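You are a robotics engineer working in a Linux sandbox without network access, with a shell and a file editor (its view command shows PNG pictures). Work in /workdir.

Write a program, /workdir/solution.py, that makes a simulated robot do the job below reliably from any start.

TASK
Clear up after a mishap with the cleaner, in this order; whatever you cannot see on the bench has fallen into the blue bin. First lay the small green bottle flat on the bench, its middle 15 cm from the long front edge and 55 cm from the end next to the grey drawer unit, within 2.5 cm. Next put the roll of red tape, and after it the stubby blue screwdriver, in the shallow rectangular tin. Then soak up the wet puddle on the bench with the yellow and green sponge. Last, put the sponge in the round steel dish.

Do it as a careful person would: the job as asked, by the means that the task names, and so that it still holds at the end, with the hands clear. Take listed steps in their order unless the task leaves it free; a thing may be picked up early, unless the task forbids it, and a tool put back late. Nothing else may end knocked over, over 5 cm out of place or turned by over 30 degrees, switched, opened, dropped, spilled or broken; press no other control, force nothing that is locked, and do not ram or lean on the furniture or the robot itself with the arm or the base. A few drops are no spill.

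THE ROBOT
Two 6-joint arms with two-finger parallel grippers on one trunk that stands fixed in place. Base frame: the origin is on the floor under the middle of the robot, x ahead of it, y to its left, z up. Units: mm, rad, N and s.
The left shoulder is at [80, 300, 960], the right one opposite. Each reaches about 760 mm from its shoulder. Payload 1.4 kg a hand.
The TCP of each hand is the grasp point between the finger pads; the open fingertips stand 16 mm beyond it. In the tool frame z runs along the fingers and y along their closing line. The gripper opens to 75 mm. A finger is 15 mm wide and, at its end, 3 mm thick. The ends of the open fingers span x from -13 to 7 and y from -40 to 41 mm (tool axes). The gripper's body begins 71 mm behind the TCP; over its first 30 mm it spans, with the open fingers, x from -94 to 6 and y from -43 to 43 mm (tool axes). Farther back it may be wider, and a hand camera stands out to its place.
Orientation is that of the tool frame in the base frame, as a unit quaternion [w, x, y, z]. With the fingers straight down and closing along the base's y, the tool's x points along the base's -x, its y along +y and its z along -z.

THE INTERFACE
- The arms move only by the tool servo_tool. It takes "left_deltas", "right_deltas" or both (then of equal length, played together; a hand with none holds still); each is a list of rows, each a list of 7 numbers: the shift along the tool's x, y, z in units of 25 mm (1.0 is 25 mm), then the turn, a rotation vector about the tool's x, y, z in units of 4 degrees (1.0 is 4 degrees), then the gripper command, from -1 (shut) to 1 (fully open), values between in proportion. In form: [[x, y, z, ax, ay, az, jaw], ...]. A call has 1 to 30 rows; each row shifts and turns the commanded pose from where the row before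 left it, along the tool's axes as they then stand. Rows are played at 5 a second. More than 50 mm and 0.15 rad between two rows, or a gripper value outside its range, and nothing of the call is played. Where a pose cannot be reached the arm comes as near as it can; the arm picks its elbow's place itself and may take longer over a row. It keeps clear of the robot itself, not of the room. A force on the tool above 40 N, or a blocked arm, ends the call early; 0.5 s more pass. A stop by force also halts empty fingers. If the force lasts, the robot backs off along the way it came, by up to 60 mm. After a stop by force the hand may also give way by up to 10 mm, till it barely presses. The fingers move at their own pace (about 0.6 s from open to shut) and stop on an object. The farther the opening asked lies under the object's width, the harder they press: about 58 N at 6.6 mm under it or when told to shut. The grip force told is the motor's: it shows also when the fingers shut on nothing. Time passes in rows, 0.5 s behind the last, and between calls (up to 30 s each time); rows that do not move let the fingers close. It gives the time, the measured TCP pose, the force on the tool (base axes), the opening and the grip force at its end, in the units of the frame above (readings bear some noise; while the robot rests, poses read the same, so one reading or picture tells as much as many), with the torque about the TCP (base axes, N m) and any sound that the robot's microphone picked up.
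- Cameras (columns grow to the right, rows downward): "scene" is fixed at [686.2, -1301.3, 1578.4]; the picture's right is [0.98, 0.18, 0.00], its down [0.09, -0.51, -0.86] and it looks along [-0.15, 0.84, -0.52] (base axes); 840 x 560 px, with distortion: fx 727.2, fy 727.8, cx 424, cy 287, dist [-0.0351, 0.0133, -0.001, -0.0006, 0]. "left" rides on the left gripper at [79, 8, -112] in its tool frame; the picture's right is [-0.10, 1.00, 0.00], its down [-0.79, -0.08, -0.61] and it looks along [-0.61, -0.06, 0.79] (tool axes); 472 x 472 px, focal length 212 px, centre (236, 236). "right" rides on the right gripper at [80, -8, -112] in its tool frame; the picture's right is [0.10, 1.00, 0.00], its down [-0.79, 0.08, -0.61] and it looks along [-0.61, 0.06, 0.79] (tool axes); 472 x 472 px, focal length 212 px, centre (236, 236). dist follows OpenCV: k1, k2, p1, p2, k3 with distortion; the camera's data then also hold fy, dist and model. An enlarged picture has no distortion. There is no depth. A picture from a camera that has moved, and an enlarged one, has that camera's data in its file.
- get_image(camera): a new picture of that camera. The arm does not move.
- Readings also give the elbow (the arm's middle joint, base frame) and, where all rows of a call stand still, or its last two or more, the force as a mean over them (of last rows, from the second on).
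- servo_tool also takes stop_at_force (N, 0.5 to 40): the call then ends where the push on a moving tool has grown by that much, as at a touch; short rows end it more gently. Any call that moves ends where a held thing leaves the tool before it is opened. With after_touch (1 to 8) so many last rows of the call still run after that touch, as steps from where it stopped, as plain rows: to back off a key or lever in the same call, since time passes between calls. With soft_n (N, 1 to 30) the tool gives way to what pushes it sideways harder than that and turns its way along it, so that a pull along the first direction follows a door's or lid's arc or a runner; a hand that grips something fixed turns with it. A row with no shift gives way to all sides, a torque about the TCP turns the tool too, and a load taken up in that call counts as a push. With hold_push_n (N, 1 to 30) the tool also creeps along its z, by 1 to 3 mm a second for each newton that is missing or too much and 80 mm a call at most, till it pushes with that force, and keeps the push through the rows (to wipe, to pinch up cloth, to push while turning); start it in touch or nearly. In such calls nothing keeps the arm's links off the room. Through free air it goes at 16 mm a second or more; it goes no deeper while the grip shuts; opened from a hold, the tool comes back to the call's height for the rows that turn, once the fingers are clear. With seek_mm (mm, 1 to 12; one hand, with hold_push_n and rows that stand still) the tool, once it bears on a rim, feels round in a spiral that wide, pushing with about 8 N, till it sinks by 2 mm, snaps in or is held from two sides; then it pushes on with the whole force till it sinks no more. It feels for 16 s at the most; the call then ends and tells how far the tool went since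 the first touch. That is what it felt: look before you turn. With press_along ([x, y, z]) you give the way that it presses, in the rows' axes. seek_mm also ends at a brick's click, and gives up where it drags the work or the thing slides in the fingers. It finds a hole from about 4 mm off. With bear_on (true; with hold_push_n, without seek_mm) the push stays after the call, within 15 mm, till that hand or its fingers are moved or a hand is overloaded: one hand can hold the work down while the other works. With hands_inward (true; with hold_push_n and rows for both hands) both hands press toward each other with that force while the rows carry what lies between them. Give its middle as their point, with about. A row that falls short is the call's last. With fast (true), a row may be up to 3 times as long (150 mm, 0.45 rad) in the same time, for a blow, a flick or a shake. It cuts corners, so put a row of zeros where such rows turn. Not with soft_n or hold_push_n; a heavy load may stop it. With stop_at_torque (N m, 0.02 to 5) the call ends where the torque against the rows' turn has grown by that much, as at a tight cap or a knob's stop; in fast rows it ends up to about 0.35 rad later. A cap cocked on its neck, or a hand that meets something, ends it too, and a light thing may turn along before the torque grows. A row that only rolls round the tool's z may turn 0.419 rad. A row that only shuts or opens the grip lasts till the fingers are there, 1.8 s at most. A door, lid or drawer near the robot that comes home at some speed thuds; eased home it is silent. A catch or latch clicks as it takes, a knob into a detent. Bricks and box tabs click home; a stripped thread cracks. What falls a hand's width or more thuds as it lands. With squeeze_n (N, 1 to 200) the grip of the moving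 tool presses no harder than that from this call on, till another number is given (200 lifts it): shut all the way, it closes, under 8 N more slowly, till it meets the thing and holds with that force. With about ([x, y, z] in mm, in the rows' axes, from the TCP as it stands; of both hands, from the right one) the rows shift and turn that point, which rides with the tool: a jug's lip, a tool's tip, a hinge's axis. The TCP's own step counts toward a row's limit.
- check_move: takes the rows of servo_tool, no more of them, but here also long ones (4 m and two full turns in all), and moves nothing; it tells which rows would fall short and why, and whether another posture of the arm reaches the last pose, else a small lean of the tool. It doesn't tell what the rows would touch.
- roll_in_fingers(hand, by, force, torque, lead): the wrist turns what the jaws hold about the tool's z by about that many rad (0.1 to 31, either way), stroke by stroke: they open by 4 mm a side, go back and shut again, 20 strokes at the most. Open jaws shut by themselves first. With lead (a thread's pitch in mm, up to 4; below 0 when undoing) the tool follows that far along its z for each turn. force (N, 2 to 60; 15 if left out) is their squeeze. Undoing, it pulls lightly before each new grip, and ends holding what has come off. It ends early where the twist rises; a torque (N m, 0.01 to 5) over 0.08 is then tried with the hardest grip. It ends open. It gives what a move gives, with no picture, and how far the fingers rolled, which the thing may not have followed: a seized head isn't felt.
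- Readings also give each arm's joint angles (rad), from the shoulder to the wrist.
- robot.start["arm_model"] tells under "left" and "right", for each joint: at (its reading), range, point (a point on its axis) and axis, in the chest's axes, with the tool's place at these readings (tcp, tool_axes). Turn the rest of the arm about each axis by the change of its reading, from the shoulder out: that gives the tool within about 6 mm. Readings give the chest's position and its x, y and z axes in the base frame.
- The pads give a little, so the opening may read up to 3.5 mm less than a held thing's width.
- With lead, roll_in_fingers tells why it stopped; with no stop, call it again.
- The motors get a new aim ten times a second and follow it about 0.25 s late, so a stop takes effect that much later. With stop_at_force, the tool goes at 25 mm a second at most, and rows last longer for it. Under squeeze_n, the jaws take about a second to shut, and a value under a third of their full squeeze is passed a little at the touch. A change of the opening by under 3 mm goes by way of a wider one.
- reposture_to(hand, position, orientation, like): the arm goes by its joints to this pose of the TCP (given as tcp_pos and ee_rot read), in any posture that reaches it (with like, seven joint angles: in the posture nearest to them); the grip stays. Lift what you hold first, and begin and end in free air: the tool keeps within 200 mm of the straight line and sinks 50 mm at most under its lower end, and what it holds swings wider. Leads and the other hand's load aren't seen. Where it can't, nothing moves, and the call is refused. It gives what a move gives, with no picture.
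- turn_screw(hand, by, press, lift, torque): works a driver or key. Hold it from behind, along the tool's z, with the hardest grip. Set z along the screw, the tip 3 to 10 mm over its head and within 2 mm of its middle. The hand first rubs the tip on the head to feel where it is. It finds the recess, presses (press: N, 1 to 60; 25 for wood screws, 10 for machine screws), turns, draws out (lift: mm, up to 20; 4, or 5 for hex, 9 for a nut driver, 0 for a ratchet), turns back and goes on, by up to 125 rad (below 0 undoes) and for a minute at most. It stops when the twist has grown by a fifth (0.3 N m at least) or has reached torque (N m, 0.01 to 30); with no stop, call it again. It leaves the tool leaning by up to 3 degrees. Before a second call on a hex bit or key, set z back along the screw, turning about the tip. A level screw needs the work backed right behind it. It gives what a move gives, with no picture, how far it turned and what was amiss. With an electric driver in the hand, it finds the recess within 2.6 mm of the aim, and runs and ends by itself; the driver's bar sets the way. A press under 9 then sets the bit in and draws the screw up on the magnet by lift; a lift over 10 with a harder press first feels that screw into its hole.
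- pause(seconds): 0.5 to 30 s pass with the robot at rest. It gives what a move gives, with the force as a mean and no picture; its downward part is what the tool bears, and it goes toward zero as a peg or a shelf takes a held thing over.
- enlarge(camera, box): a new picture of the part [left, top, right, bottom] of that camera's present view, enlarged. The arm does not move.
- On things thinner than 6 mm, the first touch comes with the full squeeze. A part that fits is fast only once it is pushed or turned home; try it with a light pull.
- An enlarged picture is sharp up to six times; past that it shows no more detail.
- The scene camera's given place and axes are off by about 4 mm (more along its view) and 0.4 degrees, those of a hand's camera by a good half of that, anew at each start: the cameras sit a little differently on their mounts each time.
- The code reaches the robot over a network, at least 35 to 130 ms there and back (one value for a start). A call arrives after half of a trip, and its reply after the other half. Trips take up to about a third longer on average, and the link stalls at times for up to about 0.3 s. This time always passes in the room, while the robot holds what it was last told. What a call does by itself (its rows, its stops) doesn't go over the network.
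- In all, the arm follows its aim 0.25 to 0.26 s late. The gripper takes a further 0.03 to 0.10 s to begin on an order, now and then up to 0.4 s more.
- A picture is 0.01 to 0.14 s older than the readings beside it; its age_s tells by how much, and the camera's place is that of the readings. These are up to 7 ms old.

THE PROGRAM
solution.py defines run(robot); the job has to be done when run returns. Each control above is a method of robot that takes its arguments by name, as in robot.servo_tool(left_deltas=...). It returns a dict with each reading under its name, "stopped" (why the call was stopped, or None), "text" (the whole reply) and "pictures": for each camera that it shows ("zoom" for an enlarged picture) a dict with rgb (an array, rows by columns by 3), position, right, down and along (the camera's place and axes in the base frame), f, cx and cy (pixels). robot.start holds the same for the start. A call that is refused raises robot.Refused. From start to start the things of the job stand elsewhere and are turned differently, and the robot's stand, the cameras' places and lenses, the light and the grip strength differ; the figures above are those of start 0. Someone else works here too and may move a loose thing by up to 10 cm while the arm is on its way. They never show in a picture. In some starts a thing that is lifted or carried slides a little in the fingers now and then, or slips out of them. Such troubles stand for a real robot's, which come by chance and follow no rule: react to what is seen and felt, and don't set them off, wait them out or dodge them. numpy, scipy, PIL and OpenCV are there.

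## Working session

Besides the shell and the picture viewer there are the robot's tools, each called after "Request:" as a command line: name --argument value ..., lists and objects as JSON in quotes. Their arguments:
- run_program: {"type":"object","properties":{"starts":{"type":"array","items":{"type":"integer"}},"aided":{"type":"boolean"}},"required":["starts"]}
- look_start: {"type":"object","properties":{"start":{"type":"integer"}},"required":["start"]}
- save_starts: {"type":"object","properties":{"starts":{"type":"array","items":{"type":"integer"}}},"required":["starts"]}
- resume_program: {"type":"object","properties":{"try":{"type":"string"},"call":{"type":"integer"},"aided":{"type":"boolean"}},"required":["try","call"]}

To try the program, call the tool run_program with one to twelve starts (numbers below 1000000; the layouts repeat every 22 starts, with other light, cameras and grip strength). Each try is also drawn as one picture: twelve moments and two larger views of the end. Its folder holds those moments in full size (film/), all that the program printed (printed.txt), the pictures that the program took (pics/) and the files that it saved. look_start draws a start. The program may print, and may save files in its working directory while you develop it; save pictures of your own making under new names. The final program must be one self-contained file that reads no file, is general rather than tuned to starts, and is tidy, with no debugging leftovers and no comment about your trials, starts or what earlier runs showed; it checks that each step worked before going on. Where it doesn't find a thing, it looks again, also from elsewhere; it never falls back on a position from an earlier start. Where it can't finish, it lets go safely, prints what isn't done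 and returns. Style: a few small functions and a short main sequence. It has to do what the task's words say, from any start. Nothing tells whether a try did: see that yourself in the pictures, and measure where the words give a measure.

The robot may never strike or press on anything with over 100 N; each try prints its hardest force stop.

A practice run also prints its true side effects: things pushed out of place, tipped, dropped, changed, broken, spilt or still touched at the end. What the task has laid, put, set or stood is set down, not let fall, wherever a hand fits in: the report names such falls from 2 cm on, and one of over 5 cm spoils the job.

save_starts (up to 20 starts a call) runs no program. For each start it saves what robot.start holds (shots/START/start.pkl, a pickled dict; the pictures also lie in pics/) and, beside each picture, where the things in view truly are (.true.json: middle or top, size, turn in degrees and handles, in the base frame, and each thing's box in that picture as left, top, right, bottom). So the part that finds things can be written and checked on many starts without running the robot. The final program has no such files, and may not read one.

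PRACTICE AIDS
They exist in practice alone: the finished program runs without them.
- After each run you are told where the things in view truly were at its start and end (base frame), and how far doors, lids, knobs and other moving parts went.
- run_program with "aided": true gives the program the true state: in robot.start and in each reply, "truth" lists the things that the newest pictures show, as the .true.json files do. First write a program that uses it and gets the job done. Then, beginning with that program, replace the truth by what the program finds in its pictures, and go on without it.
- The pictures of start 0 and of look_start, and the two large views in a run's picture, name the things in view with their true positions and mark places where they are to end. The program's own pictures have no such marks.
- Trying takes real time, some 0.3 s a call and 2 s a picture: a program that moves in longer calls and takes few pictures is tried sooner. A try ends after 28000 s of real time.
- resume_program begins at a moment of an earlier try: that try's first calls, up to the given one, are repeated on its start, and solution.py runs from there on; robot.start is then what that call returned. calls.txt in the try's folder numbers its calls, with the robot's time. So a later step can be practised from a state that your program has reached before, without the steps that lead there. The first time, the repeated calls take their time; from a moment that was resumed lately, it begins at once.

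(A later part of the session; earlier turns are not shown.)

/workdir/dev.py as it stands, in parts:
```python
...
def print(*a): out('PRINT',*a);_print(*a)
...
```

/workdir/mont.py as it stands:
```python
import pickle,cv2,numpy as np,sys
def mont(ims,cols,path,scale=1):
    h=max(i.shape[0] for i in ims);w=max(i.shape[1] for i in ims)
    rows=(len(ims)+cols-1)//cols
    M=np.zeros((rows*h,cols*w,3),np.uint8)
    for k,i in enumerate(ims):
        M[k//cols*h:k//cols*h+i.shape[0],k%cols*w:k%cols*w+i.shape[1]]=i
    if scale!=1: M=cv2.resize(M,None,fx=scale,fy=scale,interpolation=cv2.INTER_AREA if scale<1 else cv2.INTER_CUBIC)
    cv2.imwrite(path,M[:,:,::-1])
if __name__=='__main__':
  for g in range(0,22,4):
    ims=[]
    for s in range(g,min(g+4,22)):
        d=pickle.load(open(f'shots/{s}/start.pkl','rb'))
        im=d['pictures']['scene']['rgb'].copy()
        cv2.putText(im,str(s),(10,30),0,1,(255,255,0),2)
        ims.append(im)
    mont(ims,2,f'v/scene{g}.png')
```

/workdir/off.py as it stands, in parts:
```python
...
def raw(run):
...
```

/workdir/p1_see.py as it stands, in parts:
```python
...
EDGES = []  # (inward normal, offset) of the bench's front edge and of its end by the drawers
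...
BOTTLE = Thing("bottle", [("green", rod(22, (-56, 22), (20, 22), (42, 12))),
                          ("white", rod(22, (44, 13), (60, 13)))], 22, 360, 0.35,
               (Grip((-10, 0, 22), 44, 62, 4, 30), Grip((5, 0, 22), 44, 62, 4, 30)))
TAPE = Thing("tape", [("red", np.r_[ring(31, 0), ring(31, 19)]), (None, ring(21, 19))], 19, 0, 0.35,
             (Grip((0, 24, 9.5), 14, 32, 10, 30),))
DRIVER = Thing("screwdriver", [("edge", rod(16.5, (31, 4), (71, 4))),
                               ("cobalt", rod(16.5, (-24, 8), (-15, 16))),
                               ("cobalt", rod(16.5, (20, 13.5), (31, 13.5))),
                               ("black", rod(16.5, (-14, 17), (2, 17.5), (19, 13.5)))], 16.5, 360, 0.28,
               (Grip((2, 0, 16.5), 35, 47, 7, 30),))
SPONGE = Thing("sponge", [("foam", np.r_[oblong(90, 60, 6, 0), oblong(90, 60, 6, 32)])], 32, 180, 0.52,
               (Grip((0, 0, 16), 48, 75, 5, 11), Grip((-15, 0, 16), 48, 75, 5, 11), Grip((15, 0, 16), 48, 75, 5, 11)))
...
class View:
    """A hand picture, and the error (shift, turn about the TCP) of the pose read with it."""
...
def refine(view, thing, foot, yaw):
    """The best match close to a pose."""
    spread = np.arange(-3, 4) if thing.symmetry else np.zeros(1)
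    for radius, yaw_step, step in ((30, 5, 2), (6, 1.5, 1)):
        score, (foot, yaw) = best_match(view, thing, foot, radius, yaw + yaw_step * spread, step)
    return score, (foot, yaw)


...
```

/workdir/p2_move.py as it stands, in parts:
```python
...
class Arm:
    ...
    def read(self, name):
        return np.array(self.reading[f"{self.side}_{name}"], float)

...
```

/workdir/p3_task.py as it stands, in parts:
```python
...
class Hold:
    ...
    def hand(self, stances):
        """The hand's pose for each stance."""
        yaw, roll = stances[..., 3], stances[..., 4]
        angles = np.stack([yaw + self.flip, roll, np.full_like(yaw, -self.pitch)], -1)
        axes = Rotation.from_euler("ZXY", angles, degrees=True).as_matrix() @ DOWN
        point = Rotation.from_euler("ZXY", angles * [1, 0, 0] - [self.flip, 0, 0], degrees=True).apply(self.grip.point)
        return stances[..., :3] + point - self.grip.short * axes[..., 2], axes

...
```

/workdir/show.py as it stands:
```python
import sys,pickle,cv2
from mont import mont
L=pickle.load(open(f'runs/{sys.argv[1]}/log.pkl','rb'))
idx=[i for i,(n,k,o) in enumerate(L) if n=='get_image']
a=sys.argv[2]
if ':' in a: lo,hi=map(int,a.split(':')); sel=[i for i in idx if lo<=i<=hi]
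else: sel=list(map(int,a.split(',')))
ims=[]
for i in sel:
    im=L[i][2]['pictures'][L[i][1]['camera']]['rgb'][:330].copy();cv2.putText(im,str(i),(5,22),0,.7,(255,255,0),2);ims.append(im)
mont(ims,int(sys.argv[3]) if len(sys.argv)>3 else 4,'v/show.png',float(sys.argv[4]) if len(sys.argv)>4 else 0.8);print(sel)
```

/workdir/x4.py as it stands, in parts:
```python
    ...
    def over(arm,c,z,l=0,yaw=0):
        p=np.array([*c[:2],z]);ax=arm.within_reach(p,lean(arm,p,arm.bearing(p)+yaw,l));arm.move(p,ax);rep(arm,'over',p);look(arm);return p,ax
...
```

```bash
cd /workdir && cat > t13.py <<'E'
import numpy as np
from itertools import product
# clearance of the screwdriver in the tin, by yaw
def rr(p,h=(59.5,42.5),r=8):
    q=abs(p)-np.array(h)+r
    return -(np.linalg.norm(np.maximum(q,0),axis=-1)+np.minimum(q.max(-1),0)-r)
prof=[(-24,8),(-20,13),(-15,16),(-7,17.5),(2,17.5),(10,16),(19,13.5),(25,13.5),(31,13.5)]
H=np.array([(x,s*r) for x,r in prof for s in(-1,1)]+[(31,0),(31,7),(31,-7),(-24,0)],float)
S=np.array([(x,s*3.5) for x in range(31,72,5) for s in(-1,1)],float)
G=np.array(list(product(np.arange(-45,46,1.),np.arange(-30,31,1.))))
for tape in [(-28,-11),(-24,-7),(-20,0)]:
  print('tape',tape)
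  for yaw in range(0,360,15):
    a=np.radians(yaw);R=np.array([[np.cos(a),-np.sin(a)],[np.sin(a),np.cos(a)]])
    h=G[:,None]+H@R.T;s=G[:,None]+S@R.T
    wall=np.minimum(rr(h).min(1),rr(s).min(1));th=np.linalg.norm(h-tape,axis=2).min(1)-31;ts=np.linalg.norm(s-tape,axis=2).min(1)-31
    flat=np.minimum(wall,np.minimum(th,ts));over=np.minimum(wall,th)
    if over.max()>0: print(yaw,'flat %.1f'%flat.max(),G[flat.argmax()],'over %.1f'%over.max(),G[over.argmax()])
E
python3 t13.py
```

```text
tape (-28, -11)
135 flat 1.6 [ 34. -12.] over 1.6 [ 34. -12.]
150 flat 1.1 [33.  2.] over 1.1 [33.  2.]
165 flat 3.2 [31. 17.] over 3.2 [31. 17.]
180 flat 0.6 [30. 24.] over 3.4 [32. 21.]
195 flat -4.3 [ 37. -25.] over 3.0 [31. 20.]
210 flat -4.0 [38. -8.] over 3.1 [31. 18.]
225 flat -2.0 [38.  9.] over 2.2 [33. 17.]
tape (-24, -7)
165 flat 0.7 [33. 20.] over 0.7 [33. 20.]
180 flat -1.4 [30. 26.] over 1.0 [34. 24.]
195 flat -3.2 [ 37. -23.] over 0.6 [33. 22.]
210 flat -3.4 [38. -7.] over 0.9 [33. 20.]
225 flat -2.0 [38.  9.] over 0.2 [36. 18.]
tape (-20, 0)
```

```bash
cd /workdir && python3 show.py 010_start1 78,86,88,90,101,135 3 1.0; grep -n "" runs/010_start1/dev.txt | sed -n 133,176p | cut -c1-130
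```

```text
[78, 86, 88, 90, 101, 135]
133:103 PLAN screwdriver 49.5 (2, 0, 16.5) 180 25 [ 461. -115.  764.  268.   18.] n 13
134:104 jaws r [ 473. -129.  945.] [24.  3. -9.] d [0. 0. 0.] F [-0. -0. -0.] o 46.6 sp 17
135:105 move r [ 458. -121.  897.] [84. 26. 14.] d [-4. -1. -3.] F [2. 1. 2.] o 46.6 sp 1
136:106 look r [ 1.9 -5.9 -0.6 -0.8  3.7  1.3] 120 95
137:106 confirm screwdriver 0.53  [ 462. -113.] 272 err [2. 3.] 2 z780 tilt 0
138:107 move r [ 467. -117.  834.] [87. 25. 17.] d [3. 0. 2.] F [1. 0. 1.] o 46.6 sp 15
139:108 trim r [ 463. -118.  830.] [87. 25. 18.] d [-1.  0. -1.] F [ 1. -0.  1.] o 46.6 sp 14
140:109 look r [ 1.8 -5.9 -0.6 -0.8  3.7  1.3] 0 0
141:109 confirm screwdriver 0.45  [ 461. -113.] 273 err [1. 3.] 4 z780 tilt 0
142:110 move r [ 466. -117.  813.] [89. 25. 18.] d [3. 1. 2.] F [ 0. -1.  1.] o 46.6 sp 21
143:111 trim r [ 462. -118.  809.] [89. 24. 19.] d [-1. -0. -2.] F [-0. -0.  1.] o 46.6 sp 20
144:112 trim r [ 464. -118.  811.] [89. 25. 18.] d [ 1.  0. -0.] F [10.  3. -1.] o 46.6 sp 23
145:113 move r [ 463. -118.  790.] [89. 24. 18.] d [-1.  0.  3.] F [-0. -1.  3.] o 46.6 sp 33
146:114 trim r [ 462. -119.  786.] [89. 24. 18.] d [-1. -1. -1.] F [-10.  -2.   2.] o 46.6 sp 34
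147:115 jaws r [ 463. -119.  786.] [89. 24. 18.] d [0. 0. 0.] F [-4. -0.  2.] o 35.0 sp 33
148:116 move r [ 463. -117.  811.] [89. 24. 18.] d [ 0.  1. -5.] F [ 0. -0. -3.] o 35.0 sp 23
149:117 move r [ 461. -119.  898.] [90. 27. 14.] d [-2. -2. -2.] F [ 5.  2. -1.] o 35.0 sp 2
150:118 move r [ 516. -476.  942.] [-21.  -3. -11.] d [5. 1. 2.] F [-9.  4. -4.] o 35.0 sp 1
151:119 look r [-2.   4.5 -6.7  3.1  4.4  1.6] 1130 120
152:119 spot tin 0.35  [ 511. -477.] 146 err [ 1. -6.] -0 z776 tilt 0
153:119 PLACE screwdriver 33.0 [ 540. -493.  762.  152.    0.] room -1.4
154:120 move r [ 535. -492.  902.] [-27. -11. -20.] d [-1. -1.  2.] F [ 5. -1.  0.] o 35.0 sp 43
155:121 look r [  0.2   4.3 -12.7   3.1   4.7   1.7] 939 120
156:122 move r [ 535. -490.  843.] [-27. -11. -22.] d [-0.  1. -2.] F [ 2. -1.  0.] o 35.0 sp 72
157:123 look r [ -0.    3.2 -13.3   2.9   4.7   1.4] 557 120
158:123 confirm tin 0.41  [ 511. -477.] 146 err [ 1. -6.] -0 z776 tilt 0
159:124 move r [ 535. -491.  829.] [-27. -12. -22.] d [-0. -0.  3.] F [0. 0. 0.] o 35.0 sp 76
160:125 move r [ 540. -492.  805.] [-27. -12. -23.] d [ 5. -2. 13.] F [-2. -0.  5.] o 34.9 sp 83
161:126 trim r [ 540. -492.  797.] [-27. -12. -23.] d [ 5. -1.  6.] F [-2.  1.  6.] o 34.6 sp 85
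162:127 trim r [ 540. -492.  797.] [-28. -12. -23.] d [ 5. -2.  5.] F [ 0. -0.  8.] o 34.6 sp 85
163:128 trim r [ 540. -493.  796.] [-28. -12. -23.] d [ 4. -2.  4.] F [-1.  1.  9.] o 34.6 sp 85
164:129 trim r [ 540. -492.  795.] [-28. -12. -23.] d [ 4. -2.  3.] F [-2.  1.  8.] o 34.3 sp 85
165:130 press r [ 540. -492.  795.] [-28. -12. -23.] d [0. 0. 0.] F [-0.  0.  8.] o 34.1 sp 86
166:131 jaws r [ 542. -492.  798.] [-28. -12. -24.] d [0. 0. 0.] F [-0. -0.  0.] o 47.3 sp 85
167:132 move r [ 520. -483.  806.] [-27. -12. -24.] d [-22.   9. -27.] F [ 2. -1. -1.] o 47.3 sp 110
168:133 move r [ 520. -482.  896.] [-28. -13. -25.] d [-0.  1. -4.] F [ 0.  1. -2.] o 47.3 sp 82
169:134 move r [ 514. -484.  954.] [-22.  -6. -13.] d [-0. -1. 14.] F [-9.  5. -3.] o 47.3 sp 6
170:135 look r [-0.2  3.8 -7.9  3.   4.5  1.5] 1205 120
171:135 spot screwdriver 0.29  [ 566. -479.] 188 err [19.  8.] 36 z799 tilt 32
172:135 spot tin 0.46  [ 513. -478.] 146 err [ 2. -6.] 0 z776 tilt 0
173:135 spot tape 0.79  [ 497. -470.] 0 err [ 3. -7.] 0 z773 tilt 0
174:135 PLAN screwdriver 79.7 (2, 0, 16.5) 180 35 [ 566. -479.  762.  188.    3.] n 12
175:136 jaws r [ 514. -484.  960.] [-22.  -6. -14.] d [0. 0. 0.] F [-6.  3. -3.] o 47.3 sp 6
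176:137 move r [ 558. -479.  886.] [  6.   8. -31.] d [ -2.   1. -14.] F [10. -4.  1.] o 47.3 sp 56
```

View /workdir/v/show.png

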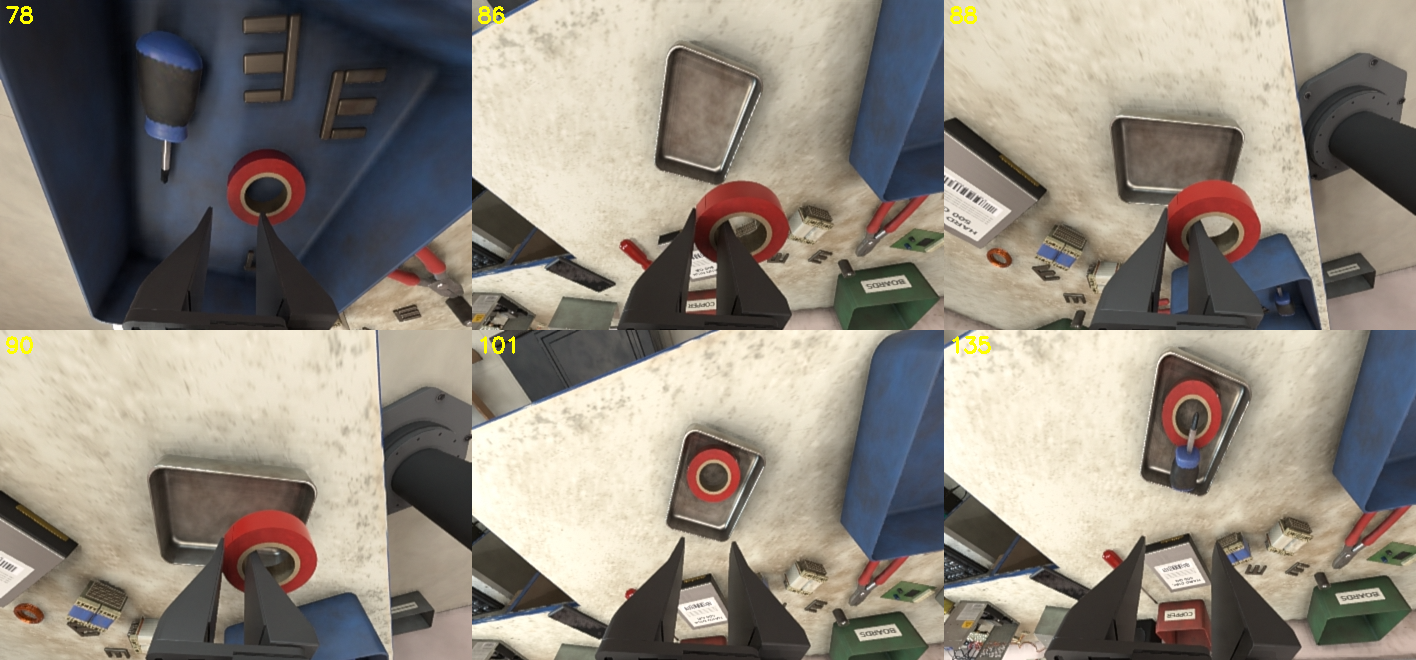

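```bash
cd /workdir && cat > t14.py <<'E'
exec(open('off.py').read())
EDGES[:]=[(np.array([1.,0,0]),0),(np.array([0,-1.,0]),-900)]
def inhand(run,idx,thing,flip,pitch,roll=0,grip=0):
    R={r.i:r for r in raw(run)};ims=[]
    hold=Hold(thing,thing.grips[grip],flip,pitch)
    for i in idx:
        r=R[i];line=[]
        for dz in (-6,-3,0,3,6):
            st=np.array([500,0,760.,0,roll]);tcp,axes=hold.hand(st);tcp=tcp+[0,0,dz]
            v=View(r.picture,r.tcp,r.bodies,np.r_[tcp-r.tcp,Rotation.from_matrix(axes@r.axes.T).as_rotvec(degrees=True)])
            sc,(f,y)=refine(v,thing,st[:3],0);line.append('%d: %.2f %s %.0f'%(dz,sc,(f-st[:3])[:2],y))
        print(run,i,thing.name,' | '.join(line))
inhand('010_start1',[86,90],TAPE,180,5)
inhand('010_start0',[100,104],TAPE,0,25)
inhand('010_start1',[119,123],DRIVER,180,25,18)
inhand('010_start0',[135,141],DRIVER,180,40,15)
inhand('010_start0',[66,70],BOTTLE,0,35,0,1)
inhand('010_start0',[212,227],SPONGE,0,15,0,1)
E
export OMP_NUM_THREADS=1 OPENBLAS_NUM_THREADS=1; python3 t14.py
```

```text
010_start1 86 tape -6: 0.45 [-3.  3.] 0 | -3: 0.49 [-5.  2.] 0 | 0: 0.52 [-7.  1.] 0 | 3: 0.52 [-9.  0.] 0 | 6: 0.49 [-10.  -1.] 0
010_start1 90 tape -6: 0.46 [-3.  4.] 0 | -3: 0.49 [-5.  3.] 0 | 0: 0.50 [-6.  2.] 0 | 3: 0.48 [-8.  1.] 0 | 6: 0.45 [-10.   0.] 0
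010_start0 100 tape -6: 0.34 [-9.  8.] 0 | -3: 0.41 [-6.  6.] 0 | 0: 0.51 [-1.  4.] 0 | 3: 0.57 [3. 3.] 0 | 6: 0.53 [7. 2.] 0
010_start0 104 tape -6: 0.37 [-10.   8.] 0 | -3: 0.44 [-5.  5.] 0 | 0: 0.51 [-1.  3.] 0 | 3: 0.55 [2. 3.] 0 | 6: 0.50 [6. 2.] 0
010_start1 119 screwdriver -6: 0.23 [ -9. -13.] 14 | -3: 0.23 [-12. -10.] 10 | 0: 0.23 [-17. -11.] 10 | 3: 0.26 [-19.  -4.] 2 | 6: 0.28 [-23.  -3.] 0
010_start1 123 screwdriver -6: 0.21 [ -8. -17.] 18 | -3: 0.21 [-13. -16.] 15 | 0: 0.22 [-3. -1.] 0 | 3: 0.24 [-7. -1.] -2 | 6: 0.24 [-23.  -3.] -2
010_start0 135 screwdriver -6: 0.12 [-13.   8.] -4 | -3: 0.17 [-24. -10.] 8 | 0: 0.18 [-36. -10.] 7 | 3: 0.19 [-12.  -4.] -5 | 6: 0.18 [-18.  -4.] -10
010_start0 141 screwdriver -6: 0.18 [-10.  10.] 20 | -3: 0.13 [-20.  10.] 20 | 0: 0.14 [-31. -23.] 16 | 3: 0.13 [-36.  -3.] 0 | 6: 0.14 [-36.  -4.] 0
010_start0 66 bottle -6: 0.11 [-32. -18.] -16 | -3: 0.14 [-14. -16.] -20 | 0: 0.16 [-14. -17.] -20 | 3: 0.18 [-14. -17.] -20 | 6: 0.20 [-14. -16.] -20
010_start0 70 bottle -6: 0.12 [-18. -17.] -16 | -3: 0.15 [-14. -15.] -20 | 0: 0.17 [-16. -16.] -20 | 3: 0.18 [-14. -16.] -20 | 6: 0.19 [-14. -16.] -20
010_start0 212 sponge -6: 0.34 [-20. -10.] -4 | -3: 0.33 [-12. -11.] -2 | 0: 0.35 [ -4. -12.] 3 | 3: 0.38 [  1. -12.] 3 | 6: 0.35 [  5. -12.] 4
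010_start0 227 sponge -6: 0.26 [-18.  -9.] -4 | -3: 0.29 [-10. -12.] 3 | 0: 0.32 [-2. -6.] -10 | 3: 0.38 [2. 4.] 4 | 6: 0.39 [6. 3.] 5
```

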